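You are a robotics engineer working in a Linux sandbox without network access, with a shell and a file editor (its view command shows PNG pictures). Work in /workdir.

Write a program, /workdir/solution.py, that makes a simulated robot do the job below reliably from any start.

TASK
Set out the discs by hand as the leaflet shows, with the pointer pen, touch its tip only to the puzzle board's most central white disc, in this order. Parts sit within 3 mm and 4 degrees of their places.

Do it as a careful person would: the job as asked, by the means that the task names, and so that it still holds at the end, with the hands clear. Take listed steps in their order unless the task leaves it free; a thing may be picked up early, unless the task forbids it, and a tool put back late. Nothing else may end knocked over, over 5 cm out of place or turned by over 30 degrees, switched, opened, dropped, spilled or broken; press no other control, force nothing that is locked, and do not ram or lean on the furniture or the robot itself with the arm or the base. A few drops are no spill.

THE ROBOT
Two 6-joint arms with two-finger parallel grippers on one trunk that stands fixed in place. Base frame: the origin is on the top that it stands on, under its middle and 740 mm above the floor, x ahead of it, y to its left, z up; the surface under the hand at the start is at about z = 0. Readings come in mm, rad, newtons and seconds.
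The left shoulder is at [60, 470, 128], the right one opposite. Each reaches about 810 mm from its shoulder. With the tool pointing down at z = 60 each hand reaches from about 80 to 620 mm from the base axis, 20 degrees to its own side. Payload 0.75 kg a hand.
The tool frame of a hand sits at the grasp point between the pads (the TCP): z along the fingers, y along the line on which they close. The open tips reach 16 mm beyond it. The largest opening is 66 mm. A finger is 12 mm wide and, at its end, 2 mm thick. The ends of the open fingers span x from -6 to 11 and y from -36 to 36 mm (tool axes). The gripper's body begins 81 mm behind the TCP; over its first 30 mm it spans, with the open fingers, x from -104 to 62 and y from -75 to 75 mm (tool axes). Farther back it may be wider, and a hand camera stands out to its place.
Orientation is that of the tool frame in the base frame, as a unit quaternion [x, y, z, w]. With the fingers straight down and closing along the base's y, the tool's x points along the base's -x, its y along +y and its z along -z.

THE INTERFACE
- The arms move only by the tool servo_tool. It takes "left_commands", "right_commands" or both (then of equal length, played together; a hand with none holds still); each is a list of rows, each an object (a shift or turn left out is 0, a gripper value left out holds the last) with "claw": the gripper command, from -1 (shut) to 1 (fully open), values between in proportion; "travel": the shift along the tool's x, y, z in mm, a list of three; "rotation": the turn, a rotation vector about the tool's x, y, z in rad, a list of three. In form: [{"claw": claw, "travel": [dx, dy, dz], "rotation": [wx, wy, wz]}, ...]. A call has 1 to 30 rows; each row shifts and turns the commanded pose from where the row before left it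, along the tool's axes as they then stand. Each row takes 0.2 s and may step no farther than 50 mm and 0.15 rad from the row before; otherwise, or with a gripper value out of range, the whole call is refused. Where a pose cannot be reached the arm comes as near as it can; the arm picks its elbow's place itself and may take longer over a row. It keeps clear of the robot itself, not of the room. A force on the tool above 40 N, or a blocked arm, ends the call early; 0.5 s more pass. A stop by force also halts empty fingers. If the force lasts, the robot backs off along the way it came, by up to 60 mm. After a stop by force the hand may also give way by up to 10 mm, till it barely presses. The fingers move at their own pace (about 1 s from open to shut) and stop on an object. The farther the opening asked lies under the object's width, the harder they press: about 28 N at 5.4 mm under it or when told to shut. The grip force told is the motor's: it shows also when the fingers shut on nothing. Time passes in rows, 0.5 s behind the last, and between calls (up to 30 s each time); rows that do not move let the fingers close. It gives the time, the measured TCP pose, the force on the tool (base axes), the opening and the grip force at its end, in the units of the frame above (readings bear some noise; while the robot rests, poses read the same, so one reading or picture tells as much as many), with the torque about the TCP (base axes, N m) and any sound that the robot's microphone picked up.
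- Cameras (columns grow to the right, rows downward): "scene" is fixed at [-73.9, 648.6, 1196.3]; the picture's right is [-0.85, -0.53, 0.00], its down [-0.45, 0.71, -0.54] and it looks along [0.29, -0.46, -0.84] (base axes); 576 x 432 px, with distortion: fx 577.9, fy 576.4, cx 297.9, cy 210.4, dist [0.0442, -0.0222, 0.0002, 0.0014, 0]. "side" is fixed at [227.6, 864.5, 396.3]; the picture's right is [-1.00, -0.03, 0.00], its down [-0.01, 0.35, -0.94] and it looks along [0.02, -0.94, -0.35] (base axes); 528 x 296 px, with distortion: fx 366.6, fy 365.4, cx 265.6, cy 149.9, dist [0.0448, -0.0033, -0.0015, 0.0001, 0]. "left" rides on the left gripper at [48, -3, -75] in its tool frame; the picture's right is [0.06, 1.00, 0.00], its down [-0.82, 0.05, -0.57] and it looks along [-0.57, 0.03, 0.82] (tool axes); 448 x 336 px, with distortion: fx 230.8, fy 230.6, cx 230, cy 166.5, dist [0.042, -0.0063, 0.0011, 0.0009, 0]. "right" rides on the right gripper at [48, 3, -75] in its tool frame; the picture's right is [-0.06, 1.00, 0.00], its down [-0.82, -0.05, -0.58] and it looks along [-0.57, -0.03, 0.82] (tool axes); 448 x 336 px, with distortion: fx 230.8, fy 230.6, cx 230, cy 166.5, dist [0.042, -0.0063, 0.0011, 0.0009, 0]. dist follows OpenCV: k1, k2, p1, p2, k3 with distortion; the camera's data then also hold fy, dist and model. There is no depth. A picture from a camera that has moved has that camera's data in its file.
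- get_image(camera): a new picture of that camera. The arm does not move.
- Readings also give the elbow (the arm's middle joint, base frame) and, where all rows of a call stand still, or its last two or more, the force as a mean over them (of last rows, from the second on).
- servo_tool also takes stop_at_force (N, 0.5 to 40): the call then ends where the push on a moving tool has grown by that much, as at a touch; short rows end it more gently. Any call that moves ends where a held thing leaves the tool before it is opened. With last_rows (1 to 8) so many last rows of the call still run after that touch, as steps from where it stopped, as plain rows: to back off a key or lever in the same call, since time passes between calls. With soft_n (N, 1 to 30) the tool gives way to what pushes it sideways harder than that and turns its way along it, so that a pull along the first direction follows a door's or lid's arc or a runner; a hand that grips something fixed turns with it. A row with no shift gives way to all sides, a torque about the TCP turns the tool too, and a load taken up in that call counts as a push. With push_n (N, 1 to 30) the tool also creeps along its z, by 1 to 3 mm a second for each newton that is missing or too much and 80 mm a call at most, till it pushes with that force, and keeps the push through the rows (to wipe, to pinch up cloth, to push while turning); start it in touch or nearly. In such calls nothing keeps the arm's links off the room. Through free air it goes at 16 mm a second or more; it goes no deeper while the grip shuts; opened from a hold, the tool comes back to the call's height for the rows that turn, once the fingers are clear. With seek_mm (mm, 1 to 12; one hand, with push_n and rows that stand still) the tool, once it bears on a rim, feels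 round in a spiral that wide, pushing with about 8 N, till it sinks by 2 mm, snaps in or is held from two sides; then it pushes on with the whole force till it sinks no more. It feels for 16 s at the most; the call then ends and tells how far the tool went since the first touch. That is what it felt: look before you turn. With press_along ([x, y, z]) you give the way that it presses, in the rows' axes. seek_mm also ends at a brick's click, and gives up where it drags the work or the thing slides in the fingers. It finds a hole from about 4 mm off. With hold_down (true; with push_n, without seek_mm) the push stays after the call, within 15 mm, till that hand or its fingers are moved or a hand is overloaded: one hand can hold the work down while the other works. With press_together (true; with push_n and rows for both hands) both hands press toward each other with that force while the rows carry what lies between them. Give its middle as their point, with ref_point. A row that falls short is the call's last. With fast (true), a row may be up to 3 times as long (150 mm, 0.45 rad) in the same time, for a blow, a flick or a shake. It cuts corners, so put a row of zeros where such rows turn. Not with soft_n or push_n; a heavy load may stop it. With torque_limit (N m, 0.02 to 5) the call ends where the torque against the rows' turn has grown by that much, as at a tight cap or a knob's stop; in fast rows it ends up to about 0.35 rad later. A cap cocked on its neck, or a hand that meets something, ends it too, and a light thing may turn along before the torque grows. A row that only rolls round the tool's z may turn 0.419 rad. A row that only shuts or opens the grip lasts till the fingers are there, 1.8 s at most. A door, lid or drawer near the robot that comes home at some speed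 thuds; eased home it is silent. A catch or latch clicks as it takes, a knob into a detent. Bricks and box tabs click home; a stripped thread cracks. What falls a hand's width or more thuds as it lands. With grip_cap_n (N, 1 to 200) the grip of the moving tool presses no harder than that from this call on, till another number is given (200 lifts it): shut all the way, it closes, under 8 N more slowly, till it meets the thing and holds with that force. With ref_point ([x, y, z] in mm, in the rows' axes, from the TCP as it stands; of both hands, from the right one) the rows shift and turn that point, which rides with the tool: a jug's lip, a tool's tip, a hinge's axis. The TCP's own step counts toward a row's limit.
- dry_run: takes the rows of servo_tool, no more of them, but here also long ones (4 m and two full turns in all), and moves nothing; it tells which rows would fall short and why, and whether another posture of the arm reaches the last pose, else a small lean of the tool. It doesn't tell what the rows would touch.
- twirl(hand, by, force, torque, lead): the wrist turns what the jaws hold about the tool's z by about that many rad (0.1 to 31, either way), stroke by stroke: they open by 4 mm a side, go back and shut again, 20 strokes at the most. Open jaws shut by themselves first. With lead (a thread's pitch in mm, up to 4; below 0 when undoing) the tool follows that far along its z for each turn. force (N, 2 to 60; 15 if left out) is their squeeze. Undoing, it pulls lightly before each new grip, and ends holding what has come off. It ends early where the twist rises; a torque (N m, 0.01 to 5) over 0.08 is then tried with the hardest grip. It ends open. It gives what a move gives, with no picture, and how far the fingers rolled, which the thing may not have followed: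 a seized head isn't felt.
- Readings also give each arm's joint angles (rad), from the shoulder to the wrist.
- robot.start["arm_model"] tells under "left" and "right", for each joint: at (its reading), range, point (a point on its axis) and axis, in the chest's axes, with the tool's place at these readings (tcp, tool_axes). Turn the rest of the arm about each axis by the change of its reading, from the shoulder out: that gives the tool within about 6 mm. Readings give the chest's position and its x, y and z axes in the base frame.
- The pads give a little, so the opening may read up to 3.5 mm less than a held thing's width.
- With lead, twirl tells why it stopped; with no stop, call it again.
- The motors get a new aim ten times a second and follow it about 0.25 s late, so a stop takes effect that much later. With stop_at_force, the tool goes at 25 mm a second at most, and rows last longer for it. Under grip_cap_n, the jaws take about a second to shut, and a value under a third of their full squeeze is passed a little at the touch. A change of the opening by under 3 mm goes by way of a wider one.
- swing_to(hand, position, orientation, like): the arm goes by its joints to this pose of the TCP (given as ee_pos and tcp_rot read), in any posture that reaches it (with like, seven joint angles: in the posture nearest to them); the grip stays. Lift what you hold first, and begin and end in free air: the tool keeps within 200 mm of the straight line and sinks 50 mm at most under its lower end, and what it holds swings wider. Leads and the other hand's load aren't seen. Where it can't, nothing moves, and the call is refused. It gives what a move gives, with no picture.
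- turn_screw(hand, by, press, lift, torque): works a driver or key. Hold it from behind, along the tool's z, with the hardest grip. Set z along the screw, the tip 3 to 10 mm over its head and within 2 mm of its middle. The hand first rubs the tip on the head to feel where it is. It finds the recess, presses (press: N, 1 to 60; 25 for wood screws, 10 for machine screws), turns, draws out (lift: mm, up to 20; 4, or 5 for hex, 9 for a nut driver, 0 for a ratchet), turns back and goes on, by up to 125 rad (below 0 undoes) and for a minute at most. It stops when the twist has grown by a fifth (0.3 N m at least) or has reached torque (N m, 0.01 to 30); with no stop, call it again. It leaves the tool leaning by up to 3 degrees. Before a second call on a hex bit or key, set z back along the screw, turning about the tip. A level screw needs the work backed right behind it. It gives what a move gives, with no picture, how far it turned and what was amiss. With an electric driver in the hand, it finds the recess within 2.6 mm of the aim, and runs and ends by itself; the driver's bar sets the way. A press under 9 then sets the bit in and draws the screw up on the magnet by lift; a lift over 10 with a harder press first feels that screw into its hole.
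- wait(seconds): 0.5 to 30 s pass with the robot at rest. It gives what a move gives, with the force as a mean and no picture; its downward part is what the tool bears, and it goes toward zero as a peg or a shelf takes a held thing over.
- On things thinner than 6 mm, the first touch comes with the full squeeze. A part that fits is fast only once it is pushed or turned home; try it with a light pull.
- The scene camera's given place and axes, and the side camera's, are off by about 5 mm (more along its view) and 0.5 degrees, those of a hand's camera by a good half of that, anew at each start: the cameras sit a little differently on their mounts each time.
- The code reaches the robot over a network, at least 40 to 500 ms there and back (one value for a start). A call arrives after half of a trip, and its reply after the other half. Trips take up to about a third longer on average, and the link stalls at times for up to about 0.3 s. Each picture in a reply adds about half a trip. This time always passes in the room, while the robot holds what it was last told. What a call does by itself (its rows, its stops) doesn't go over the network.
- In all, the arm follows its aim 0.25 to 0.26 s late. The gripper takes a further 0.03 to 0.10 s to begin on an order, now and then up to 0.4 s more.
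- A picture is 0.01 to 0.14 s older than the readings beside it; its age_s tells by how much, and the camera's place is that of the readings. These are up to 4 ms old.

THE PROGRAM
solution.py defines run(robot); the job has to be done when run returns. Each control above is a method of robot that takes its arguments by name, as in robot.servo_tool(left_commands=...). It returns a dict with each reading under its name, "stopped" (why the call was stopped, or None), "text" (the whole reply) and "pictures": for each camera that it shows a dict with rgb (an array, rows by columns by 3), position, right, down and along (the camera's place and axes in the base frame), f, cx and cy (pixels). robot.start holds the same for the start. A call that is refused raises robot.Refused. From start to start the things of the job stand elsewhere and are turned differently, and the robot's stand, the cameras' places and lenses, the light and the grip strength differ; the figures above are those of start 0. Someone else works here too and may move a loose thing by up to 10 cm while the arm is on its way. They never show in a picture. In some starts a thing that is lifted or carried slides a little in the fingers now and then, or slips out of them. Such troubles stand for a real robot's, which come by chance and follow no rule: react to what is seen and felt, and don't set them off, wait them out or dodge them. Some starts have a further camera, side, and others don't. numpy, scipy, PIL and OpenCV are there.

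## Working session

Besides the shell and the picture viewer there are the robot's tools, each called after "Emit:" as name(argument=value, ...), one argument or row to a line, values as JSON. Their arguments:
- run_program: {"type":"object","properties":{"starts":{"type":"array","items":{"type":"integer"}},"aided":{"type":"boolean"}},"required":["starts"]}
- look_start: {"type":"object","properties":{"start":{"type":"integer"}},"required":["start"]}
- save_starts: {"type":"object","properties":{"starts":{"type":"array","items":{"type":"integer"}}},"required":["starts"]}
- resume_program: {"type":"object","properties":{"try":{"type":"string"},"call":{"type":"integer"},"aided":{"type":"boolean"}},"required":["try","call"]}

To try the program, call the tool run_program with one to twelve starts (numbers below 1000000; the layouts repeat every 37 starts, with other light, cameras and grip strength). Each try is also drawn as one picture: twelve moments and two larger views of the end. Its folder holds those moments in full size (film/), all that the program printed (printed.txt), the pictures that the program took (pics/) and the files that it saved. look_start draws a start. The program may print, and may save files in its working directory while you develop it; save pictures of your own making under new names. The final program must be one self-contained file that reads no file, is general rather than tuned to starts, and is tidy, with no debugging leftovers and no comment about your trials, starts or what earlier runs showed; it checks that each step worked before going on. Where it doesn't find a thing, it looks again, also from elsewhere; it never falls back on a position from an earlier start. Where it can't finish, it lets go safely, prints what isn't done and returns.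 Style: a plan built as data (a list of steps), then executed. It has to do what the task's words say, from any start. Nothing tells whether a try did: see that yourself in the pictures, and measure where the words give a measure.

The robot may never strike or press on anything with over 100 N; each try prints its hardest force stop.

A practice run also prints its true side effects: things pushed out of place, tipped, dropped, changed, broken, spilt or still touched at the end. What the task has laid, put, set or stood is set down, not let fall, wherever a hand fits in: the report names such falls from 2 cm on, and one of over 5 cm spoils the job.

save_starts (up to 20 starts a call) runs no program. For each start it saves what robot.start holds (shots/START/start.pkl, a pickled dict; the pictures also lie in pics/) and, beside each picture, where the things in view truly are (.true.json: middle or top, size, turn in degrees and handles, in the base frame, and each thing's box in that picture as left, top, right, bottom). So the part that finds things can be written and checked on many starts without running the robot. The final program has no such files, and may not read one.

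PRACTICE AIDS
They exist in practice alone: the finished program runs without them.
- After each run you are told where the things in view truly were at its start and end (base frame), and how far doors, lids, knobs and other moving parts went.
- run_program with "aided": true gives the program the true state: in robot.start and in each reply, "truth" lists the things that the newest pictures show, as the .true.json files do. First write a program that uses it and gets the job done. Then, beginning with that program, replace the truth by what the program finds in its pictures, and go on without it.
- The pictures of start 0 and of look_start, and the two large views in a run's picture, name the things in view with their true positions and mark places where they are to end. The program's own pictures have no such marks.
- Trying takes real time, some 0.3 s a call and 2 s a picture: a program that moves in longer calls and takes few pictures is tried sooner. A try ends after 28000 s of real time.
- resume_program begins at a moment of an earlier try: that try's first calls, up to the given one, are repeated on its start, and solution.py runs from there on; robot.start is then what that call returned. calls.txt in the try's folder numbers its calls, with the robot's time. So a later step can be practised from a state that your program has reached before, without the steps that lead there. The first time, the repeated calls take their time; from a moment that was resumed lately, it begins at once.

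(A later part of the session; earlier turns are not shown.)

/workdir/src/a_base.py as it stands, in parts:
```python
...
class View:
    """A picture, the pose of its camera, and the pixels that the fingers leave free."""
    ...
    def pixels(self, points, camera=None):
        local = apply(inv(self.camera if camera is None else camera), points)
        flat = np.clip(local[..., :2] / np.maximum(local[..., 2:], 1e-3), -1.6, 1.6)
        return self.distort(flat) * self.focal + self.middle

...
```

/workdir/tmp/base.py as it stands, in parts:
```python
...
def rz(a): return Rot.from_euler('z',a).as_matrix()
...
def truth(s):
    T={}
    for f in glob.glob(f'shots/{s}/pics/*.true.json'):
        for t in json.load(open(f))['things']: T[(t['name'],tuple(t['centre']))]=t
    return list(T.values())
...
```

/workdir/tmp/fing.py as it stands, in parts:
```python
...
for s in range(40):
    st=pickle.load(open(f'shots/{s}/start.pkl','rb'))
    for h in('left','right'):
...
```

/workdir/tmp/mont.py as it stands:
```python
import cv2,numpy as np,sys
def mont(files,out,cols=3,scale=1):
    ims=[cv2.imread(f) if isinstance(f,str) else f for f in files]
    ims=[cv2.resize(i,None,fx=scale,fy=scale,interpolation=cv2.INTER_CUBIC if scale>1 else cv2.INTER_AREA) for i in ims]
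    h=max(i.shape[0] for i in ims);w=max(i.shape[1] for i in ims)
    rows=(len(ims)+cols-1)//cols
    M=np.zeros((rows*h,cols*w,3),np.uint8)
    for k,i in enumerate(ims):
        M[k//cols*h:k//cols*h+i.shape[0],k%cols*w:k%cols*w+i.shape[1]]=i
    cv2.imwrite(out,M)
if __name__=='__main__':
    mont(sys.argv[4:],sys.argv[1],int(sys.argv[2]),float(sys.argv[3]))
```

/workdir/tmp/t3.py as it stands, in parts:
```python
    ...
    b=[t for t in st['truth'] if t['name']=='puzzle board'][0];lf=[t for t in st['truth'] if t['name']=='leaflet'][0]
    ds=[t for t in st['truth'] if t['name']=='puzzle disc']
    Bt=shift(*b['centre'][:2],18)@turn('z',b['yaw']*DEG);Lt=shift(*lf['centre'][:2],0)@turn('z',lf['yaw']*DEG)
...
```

View /workdir/tmp/m.png

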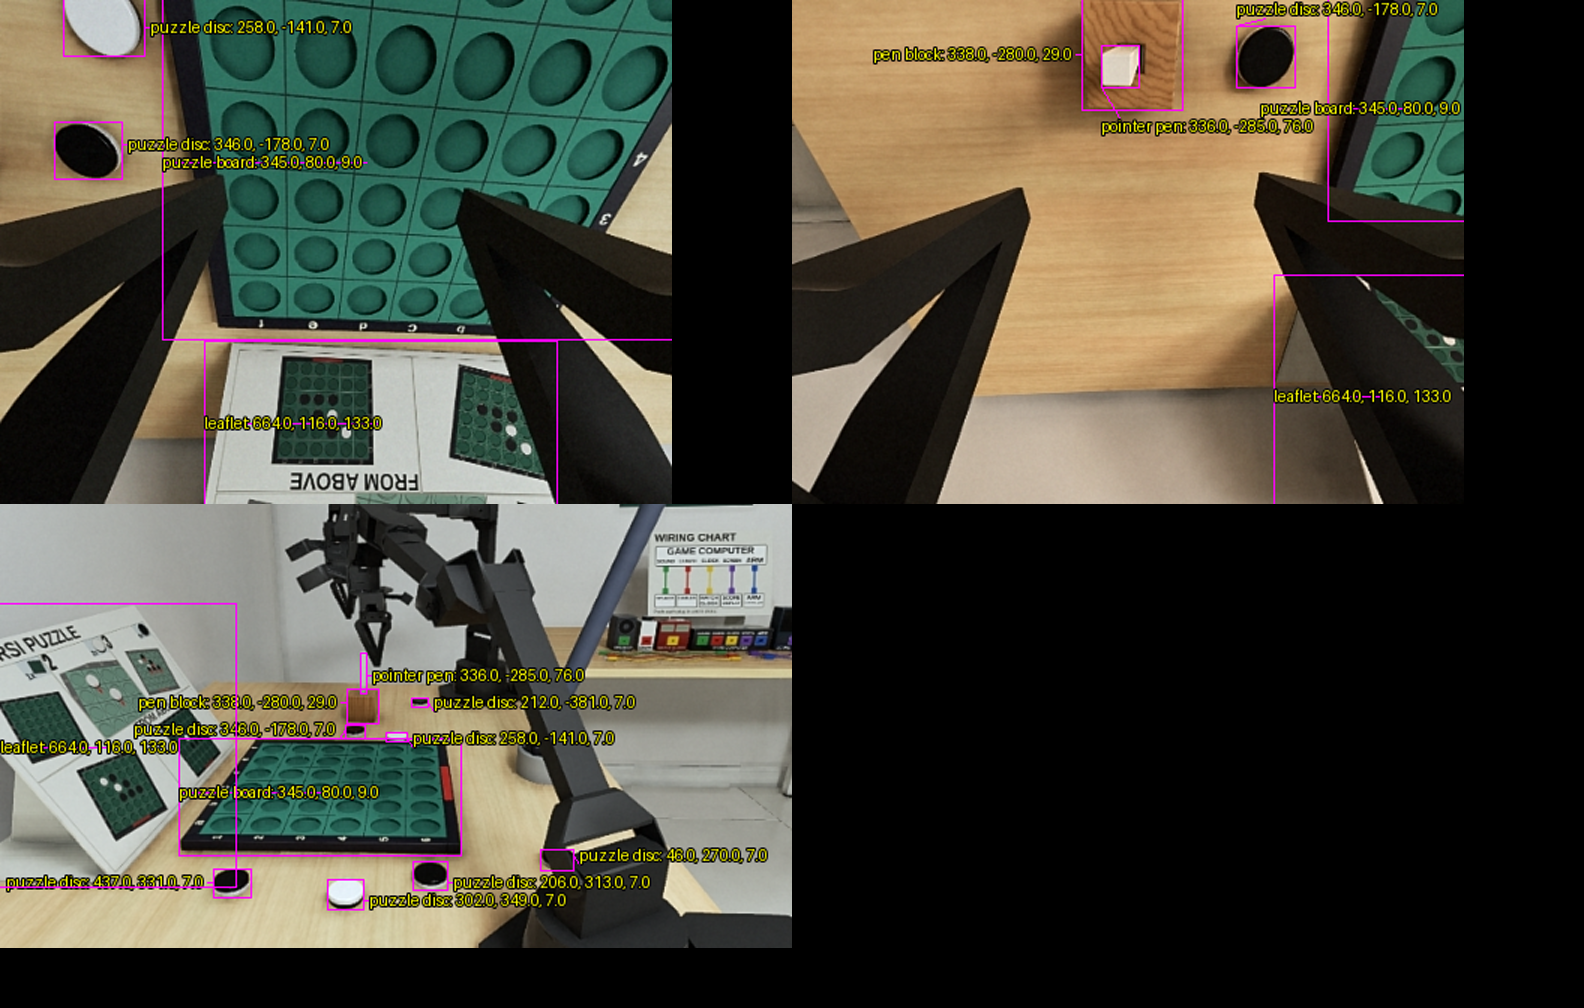

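View /workdir/tmp/m2.png

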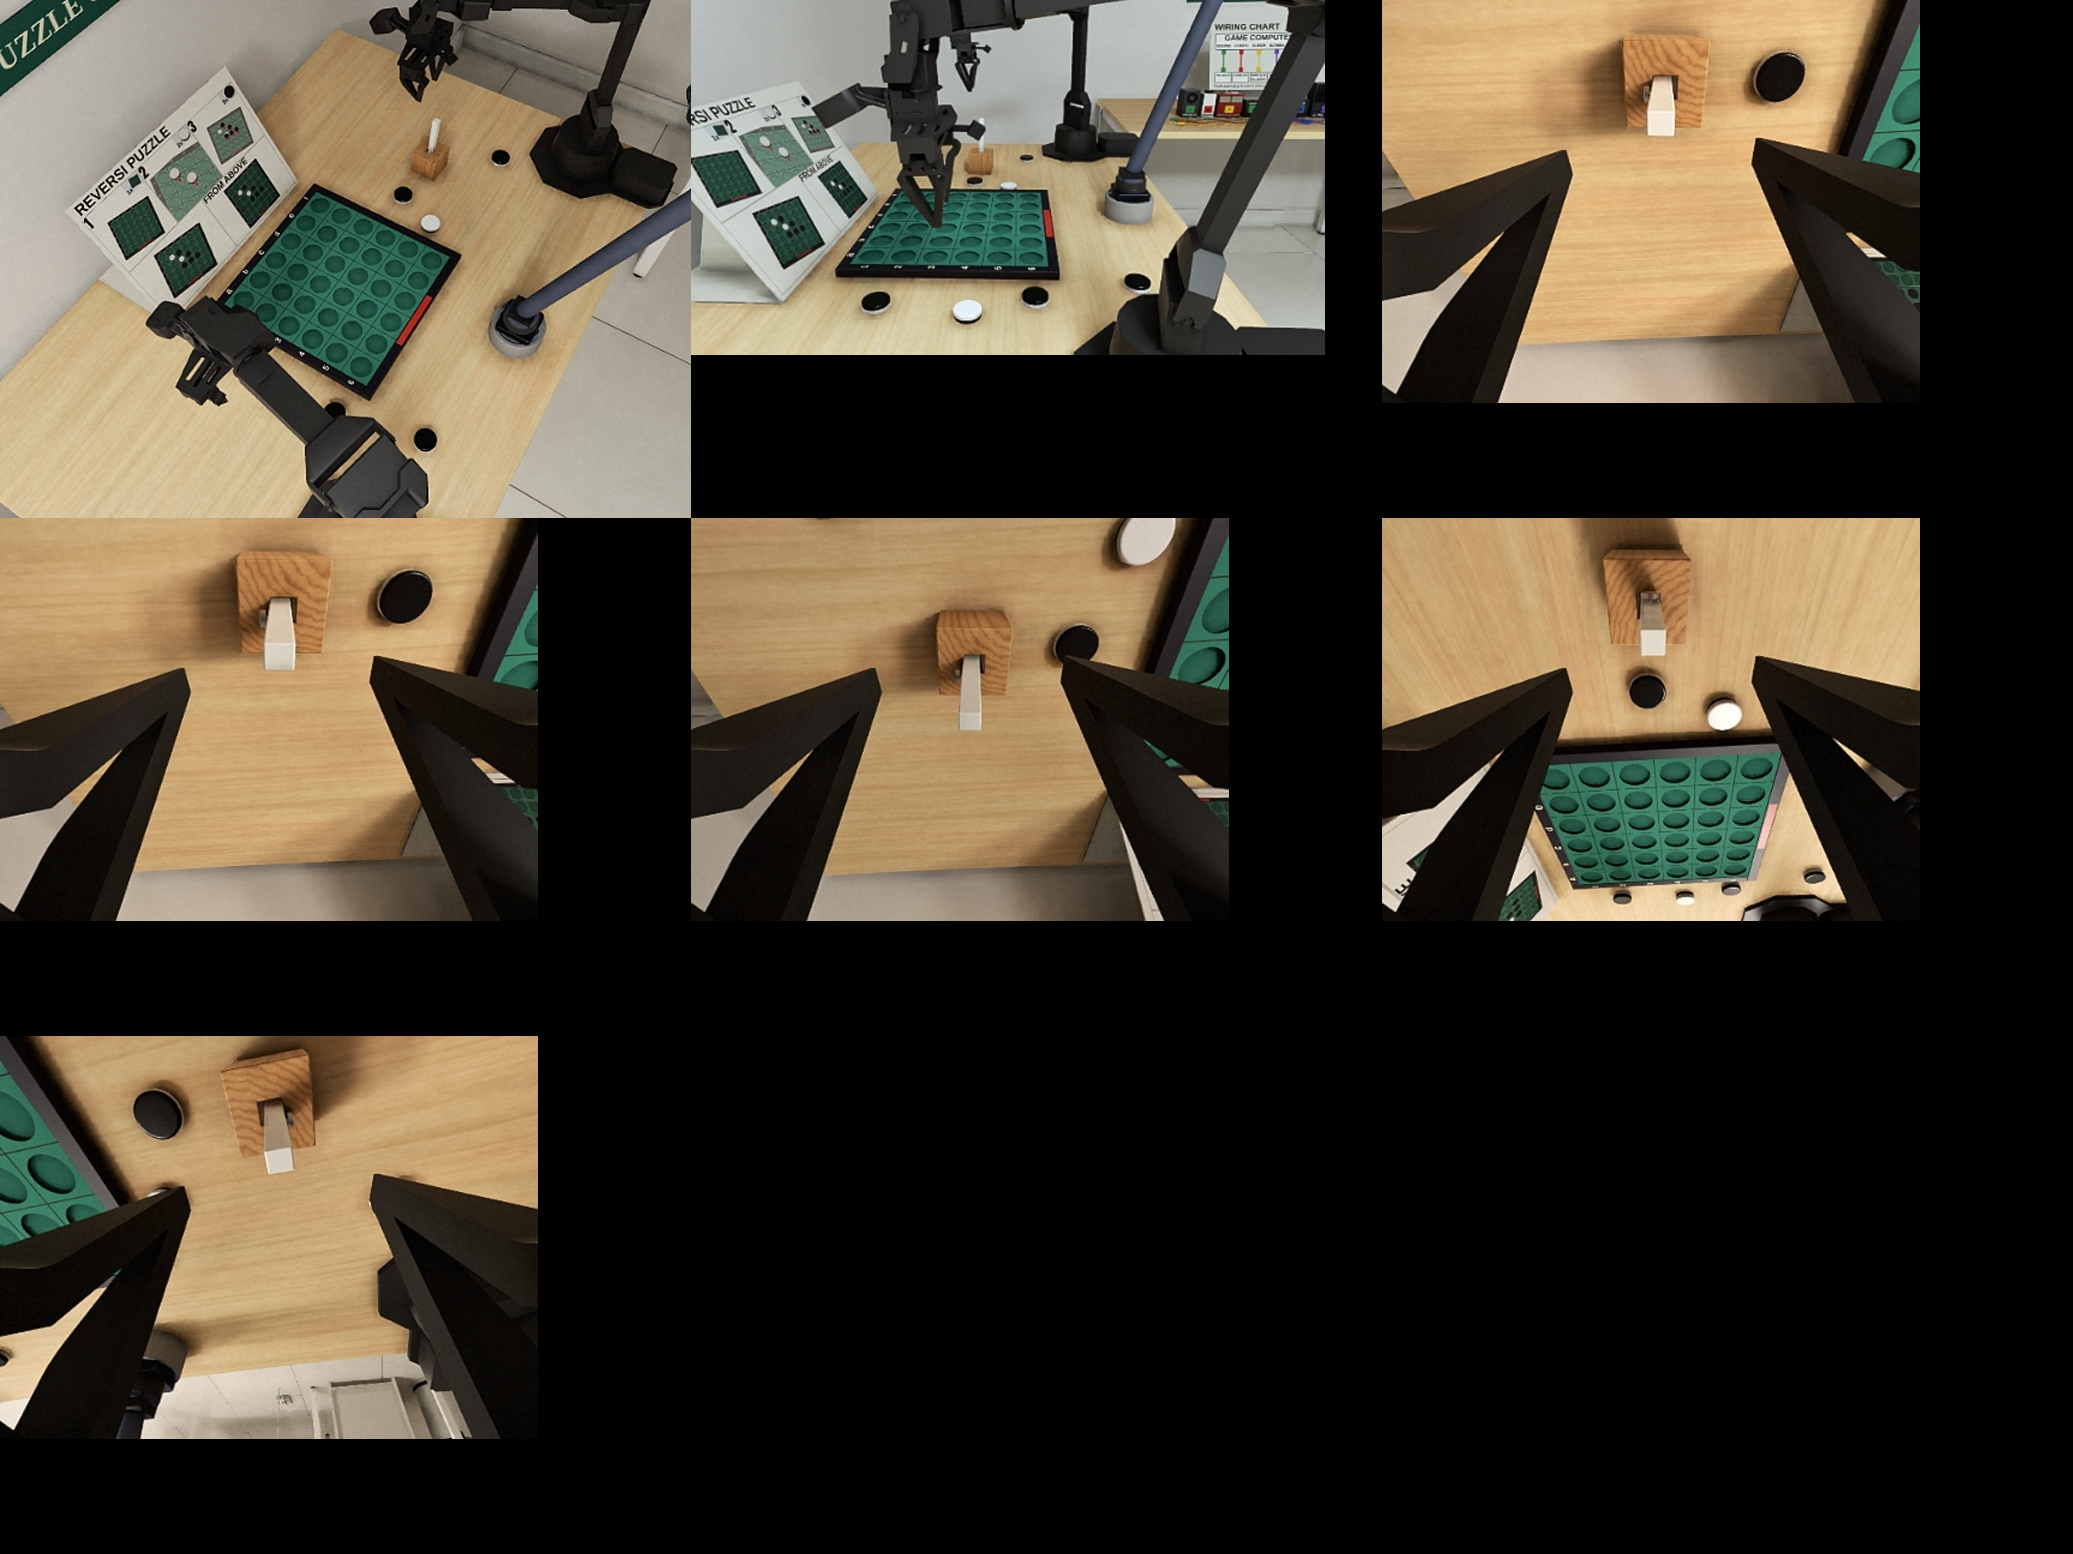

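```bash
cd /workdir; cat tmp/t1.py; echo -----; ls runs/005_start0 runs/006_start0; cat runs/005_start0/solution.py 2>/dev/null | tail -50; head -20 runs/005_start0/calls.txt; cat tmp/plot.py
```

```text
import pickle,time,json,glob,sys
exec(open('src/a_base.py').read());exec(open('src/d_kin.py').read())
np.set_printoptions(precision=2,suppress=True,linewidth=200)
dg=lambda v:np.r_[v[:3],np.degrees(v[3:])]
def rd(r,h):
    T=shift(*r[h+'_ee_pos']);T[:3,:3]=Rotation.from_quat(r[h+'_tcp_rot']).as_matrix();return T@shift(*FINGERTIPS)
for s in (0,6,32,7):
    st,L,M=pickle.load(open(f'runs/005_start{s}/log.pkl','rb'))
    b=[t for t in st['truth'] if t['name']=='puzzle board'][0]
    Bt=shift(*b['centre'][:2],18)@turn('z',b['yaw']*DEG)
    vs=[View(st['pictures']['scene']),View(L[0][2]['pictures']['scene'])]
    t=time.time();B=spot_board(vs);sc=sum(stripe_scores(lambda P:v.colours(v.pixels(apply(B,P)))) for v in vs);B=B@turn('z',sc.argmax()*np.pi/2)
    print(s,dg(untwist(inv(Bt)@B)),sc,time.time()-t)
    out={}
    for h in('left','right'):
        K=Linkage(st['arm_model'][h],np.array([0,0,128.]))
        D=[(r,View(g['pictures'][c])) for c,r,g in L if c==h]
        nom=twist(np.mean([untwist(inv(rd(r,h))@v.camera) for r,v in D],0))
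        op=[v for r,v in D if r[h+'_opening']>65]
        for sub in (op[:1],op[:3],op[3:6],op[6:12],op):
            m=fit_camera_mount(sub,nom);print('  mount',None if m is None else dg(untwist(inv(nom)@m)))
        print('  nominal sd',np.std([dg(untwist(inv(rd(r,h))@v.camera)) for r,v in D],0), 'start',dg(untwist(inv(nom)@inv(rd(st,h))@View(st['pictures'][h]).camera)))
        O=[];t=time.time();_,ALL=pickle.load(open(f'tmp/cal{s}.pkl','rb'));E=[]
        for (r,v),ref in zip(D,ALL[h][2]):
            if r[h+'_opening']<30:continue
            mask_fingers(v,m,r[h+'_opening'])
            b=see_board(v,B,8)
            if b is None:E.append(-1);continue
            C=inv(b)@v.camera;E.append(norm(C[:3,3]-ref[2][:3,3]))
            if E[-1]<5:O.append((K.joints(v.camera@inv(nom)),C@inv(m),K.joints(rd(r,h))))
        print('  ',h,np.array(E),(time.time()-t)/len(E))
        out[h]=(st['arm_model'][h],O)
    pickle.dump((Bt,out),open(f'tmp/obs{s}.pkl','wb'))
-----
runs/005_start0:
calls.txt
film
film.png
log.pkl
pics
printed.txt
solution.py

runs/006_start0:
calls.txt
film
film.png
log.pkl
pics
printed.txt
solution.py
import numpy as np, pickle, time
from scipy.spatial.transform import Rotation as Rot
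LOG=[]
def run(robot):
    st=robot.start
    cmd={h:[np.array(st[h+'_ee_pos']),Rot.from_quat(st[h+'_tcp_rot'])] for h in('left','right')}
    B=np.array([t for t in st['truth'] if t['name']=='puzzle board'][0]['centre']);B[2]=0
    def ori(az,tilt=0,roll=0):
        return Rot.from_euler('z',az,degrees=True)*Rot.from_euler('y',180-tilt,degrees=True)*Rot.from_euler('z',-roll,degrees=True)
    MOV=[]
    def go(h,p,R,claw=None,hold=0,step=30,tag=''):
        p0,R0=cmd[h];p=np.array(p,float);w=(R0.inv()*R).as_rotvec()
        n=int(max(1,np.ceil(np.linalg.norm(p-p0)/step),np.ceil(np.linalg.norm(w)/.14)))
        rows=[]
        for i in range(n):
            Ri=R0*Rot.from_rotvec(w*i/n)
            r={'travel':Ri.inv().apply((p-p0)/n).tolist(),'rotation':(w/n).tolist()}
            if claw is not None:r['claw']=claw
            rows.append(r)
        rows+=[{}]*hold
        r=robot.servo_tool(**{h+'_commands':rows})
        cmd[h]=[p,R];MOV.append((h,p,R.as_matrix(),r))
        if r['stopped']:print(r['text'])
        return r
    def pic(c,r):
        g=robot.get_image(camera=c);LOG.append((c,r,g));return g
    rng=np.random.default_rng(1)
    for h,s in(('left',1),('right',-1)):
        go(h,(330,s*430,280),ori(0))
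    r=go('left',*cmd['left']);pic('scene',r);pic('side',r)
    for h,s in(('left',1),('right',-1)):
        S=np.array([60,s*470,0])
        def at(p,tilt=0,roll=0,**k):
            d=p-S;r=go(h,p,ori(np.degrees(np.arctan2(d[1],d[0])),tilt,roll),hold=1,**k);pic(h,r)
        u=(B-S)/np.linalg.norm(B-S);v=np.array([-u[1],u[0],0]);D=np.linalg.norm(B-S);z=np.array([0,0,1.])
        at(S+u*380+z*280)
        at(S+u*440+z*230,-15)
        at(S+u*440+z*230,-15,claw=-1)
        at(S+u*440+z*230,-15,claw=-1)
        at(S+u*440+z*200,0,40,claw=1)
        for roll in (0,-45,-90,-130,-165,-165,-165,-90,0,45,90,130,165,165):
            tilt=rng.uniform(0,25) if abs(roll)>150 else 0
            rr=min(D+rng.uniform(-100,40),560+200*np.sin(np.radians(tilt)))
            at(S+u*rr+v*rng.uniform(-60,40)*s+z*rng.uniform(70,130),tilt,roll)
        for c in(.5,.2,0,-.5,-1,1):
            r=go(h,*cmd[h],claw=c,hold=3);pic(h,r)
        at(S+u*440+z*230,0,60)
        go(h,(330,s*430,280),ori(0))
    pickle.dump((st,LOG,MOV),open('log.pkl','wb'))
1 3.6 s servo_tool
2 5.5 s servo_tool
3 6.4 s servo_tool
4 6.6 s get_image
5 6.8 s get_image
6 9.8 s servo_tool
7 10.0 s get_image
8 11.5 s servo_tool
9 11.7 s get_image
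10 13.7 s servo_tool
11 13.8 s get_image
12 15.0 s servo_tool
13 15.2 s get_image
14 17.4 s servo_tool
15 17.5 s get_image
16 19.5 s servo_tool
17 19.7 s get_image
18 22.0 s servo_tool
19 22.2 s get_image
20 24.4 s servo_tool
import numpy as np,cv2
COL=[(255,0,0),(0,0,255),(0,150,0),(200,0,200),(0,150,200),(0,0,0)]
def plot(series,title='',w=850,h=190):
    im=np.full((h,w,3),255,np.uint8)
    xs=np.concatenate([s[0] for s in series]);ys=np.concatenate([s[1] for s in series])
    x0,x1,y0,y1=xs.min(),xs.max(),ys.min(),ys.max()
    f=lambda x,y:np.c_[40+(np.array(x)-x0)/(x1-x0+1e-9)*(w-50),h-8-(np.array(y)-y0)/(y1-y0+1e-9)*(h-20)].astype(np.int32)
    st=10**np.floor(np.log10((y1-y0)/2+1e-9));st*=1 if (y1-y0)/st<8 else 2 if (y1-y0)/st<14 else 5
    for y in np.arange(np.ceil(y0/st)*st,y1,st):
        P=f([x0,x1],[y,y]);cv2.polylines(im,[P],False,(220,220,220));cv2.putText(im,f'{y:.4g}',(0,int(P[0,1])+4),0,.35,(0,0,0))
    for k,(x,y) in enumerate(series):
        P=f(x,y);cv2.polylines(im,[P],False,COL[k%6],1,cv2.LINE_AA)
        for p in P:cv2.circle(im,tuple(map(int,p)),1,COL[k%6],-1)
    cv2.putText(im,title,(45,12),0,.45,(0,0,0));return im
```

```bash
cd /workdir; python3 - <<'E'
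exec(open('tmp/base.py').read())
ims=[]
for s in range(37):
    im=np.full((300,360,3),255,np.uint8)
    def P(x,y): return (int(180-y*0.3),int(260-x*0.3))
    def rect(c,sx,sy,yaw,col):
        R=rz(np.radians(yaw))[:2,:2]
        pts=[P(*(np.array(c[:2])+R@np.array([a*sx/2,b*sy/2]))) for a,b in ((1,1),(1,-1),(-1,-1),(-1,1))]
        cv2.polylines(im,[np.array(pts)],True,col,1)
    for t in truth(s):
        c=t['centre']
        if t['name']=='puzzle disc': cv2.circle(im,P(*c[:2]),6,(0,0,0),1 if t['tilt']>90 else -1)
        elif t['name']=='puzzle board': rect(c,360,360,t['yaw'],(0,150,0))
        elif t['name']=='leaflet': rect(c,420,193,t['yaw'],(200,0,0))
        elif t['name']=='pen block': rect(c,60,60,t['yaw'],(0,120,255))
    st=pickle.load(open(f'shots/{s}/start.pkl','rb'))
    for h,y in (('left',470),('right',-470)):
        cv2.circle(im,P(60,y),27,(99,99,99),1)
        cv2.drawMarker(im,P(*st[h+'_ee_pos'][:2]),(0,0,255),cv2.MARKER_CROSS,8)
    cv2.circle(im,P(0,0),13,(99,99,99),-1)
    cv2.putText(im,f"{s} z{st['left_ee_pos'][2]:.0f} {st['right_ee_pos'][2]:.0f}",(5,15),0,0.5,(0,0,0))
    cv2.rectangle(im,(0,0),(359,299),(0,0,0))
    ims.append(im)
exec(open('tmp/mont.py').read().split("if __name__")[0])
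mont(ims,'tmp/m.png',7,0.78)
E
```

```text
(no output)
```

View /workdir/tmp/m.png

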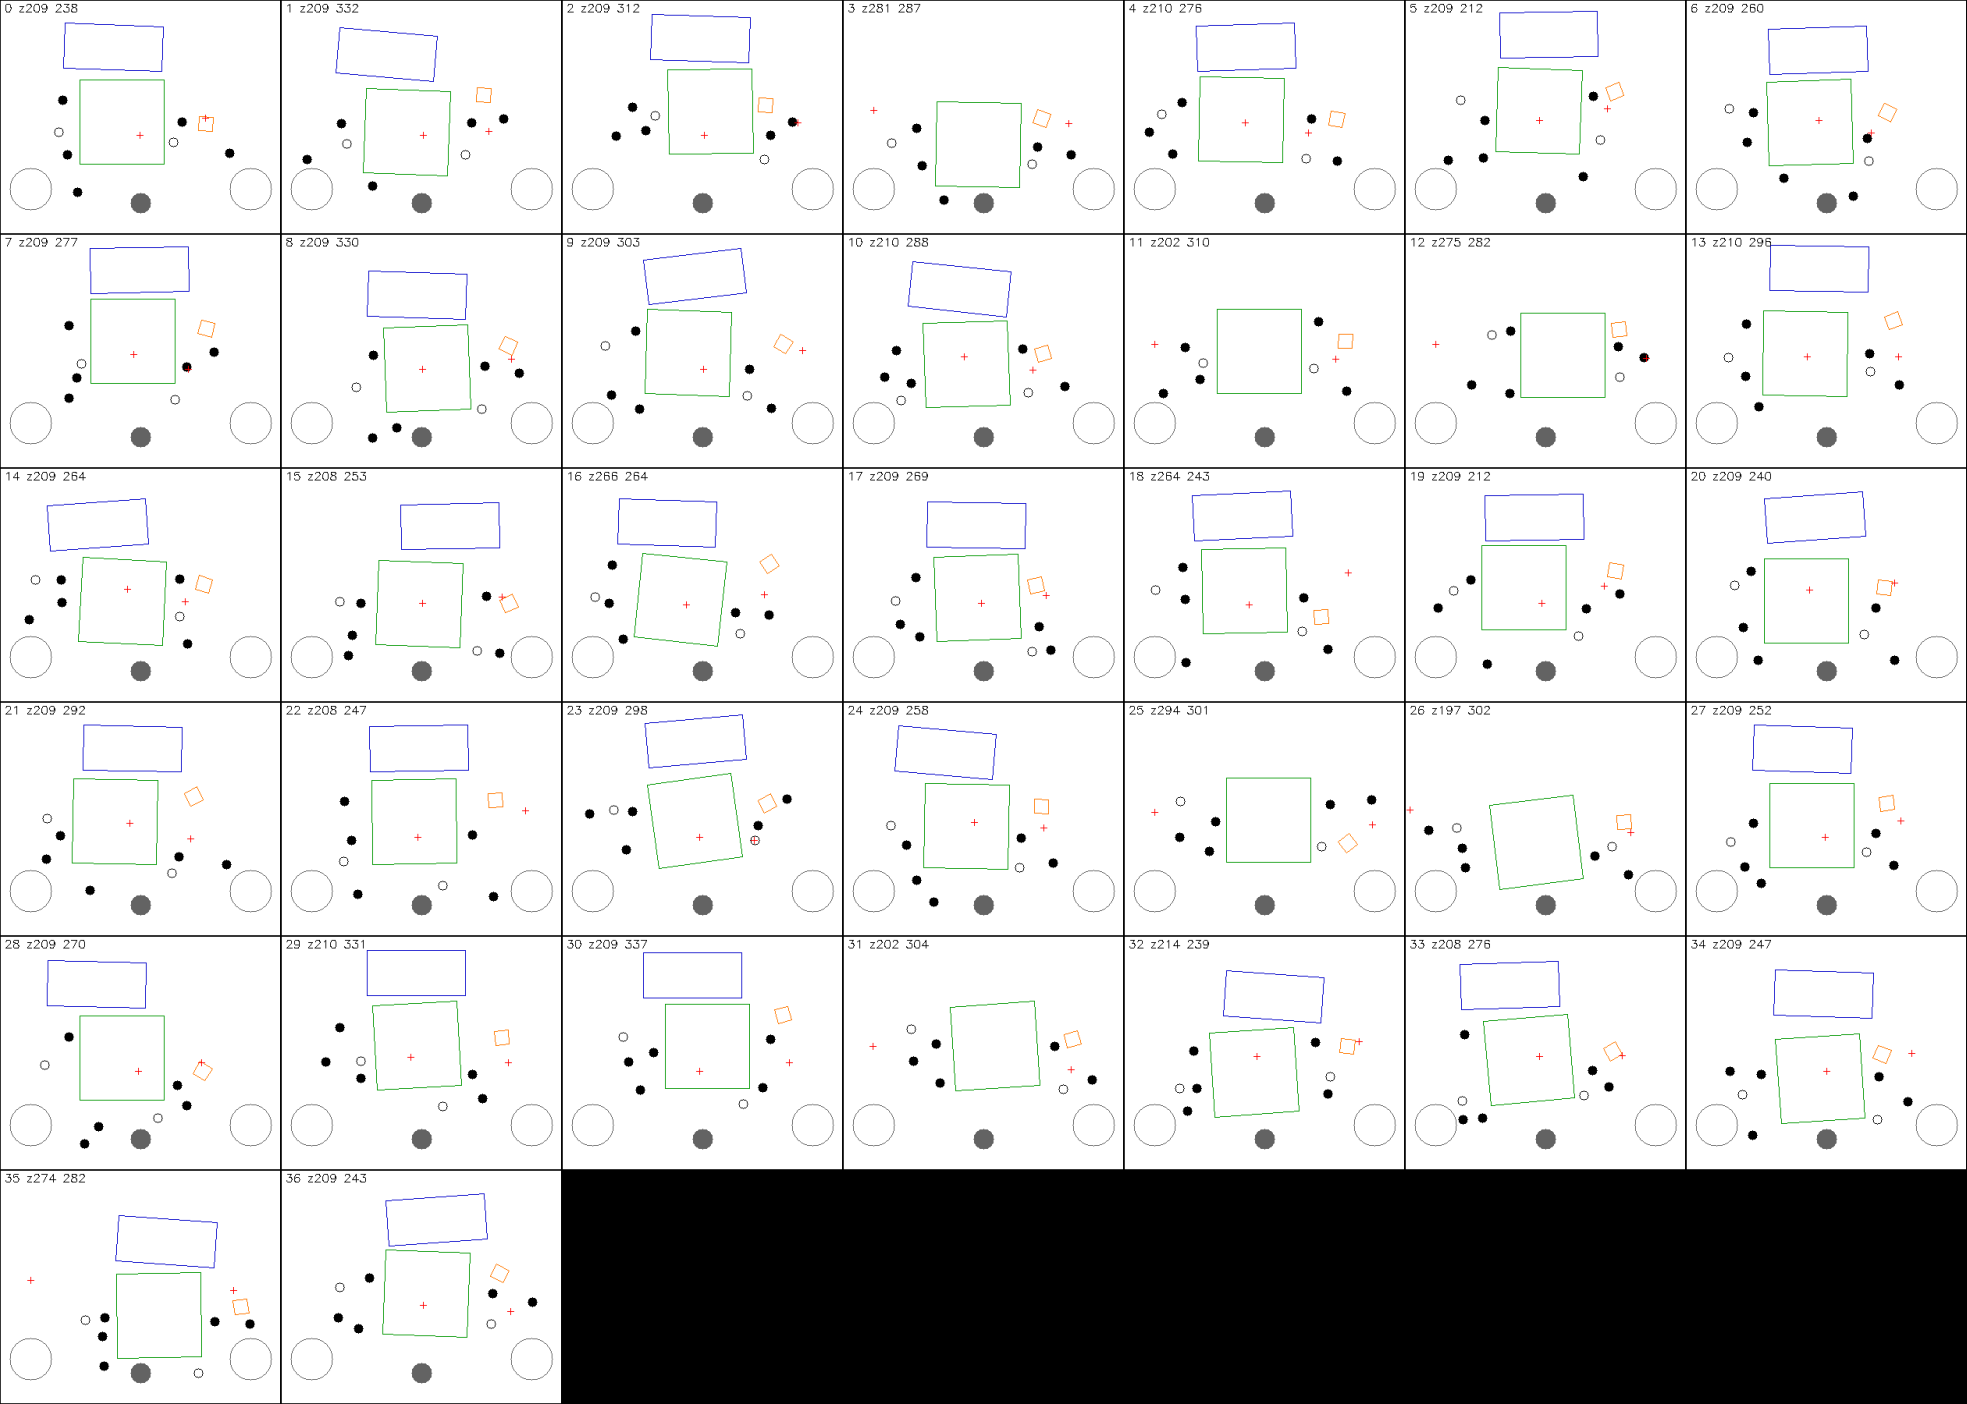

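```bash
cd /workdir; python3 - <<'E'
exec(open('tmp/base.py').read())
exec(open('src/a_base.py').read())
exec(open('tmp/mont.py').read().split("if __name__")[0])
ims=[]
for s in range(40):
    st=pickle.load(open(f'shots/{s}/start.pkl','rb'))
    b=[t for t in truth(s) if t['name']=='pen block'][0]
    p=st['pictures']['scene'];v=View(p)
    u=v.pixels(np.array(b['centre'])+(0,0,20))
    ims.append(cv2.getRectSubPix(np.ascontiguousarray(p['rgb'][...,::-1]),(90,90),(float(u[0]),float(u[1]))))
mont(ims,'tmp/m.png',10,1.6)
print([t for t in truth(0) if 'pen' in t['name']])
E
```

```text
[{'name': 'pointer pen', 'centre': [336.0, -285.0, 76.0], 'size': [18.0, 12.0, 140.0], 'yaw': -93.0, 'tilt': 2, 'foot_top_z': [6.0, 146.0]}, {'name': 'pen block', 'centre': [338.0, -280.0, 29.0], 'size': [60.0, 60.0, 58.0], 'yaw': -93.0, 'tilt': 0, 'foot_top_z': [0.0, 58.0]}]
```

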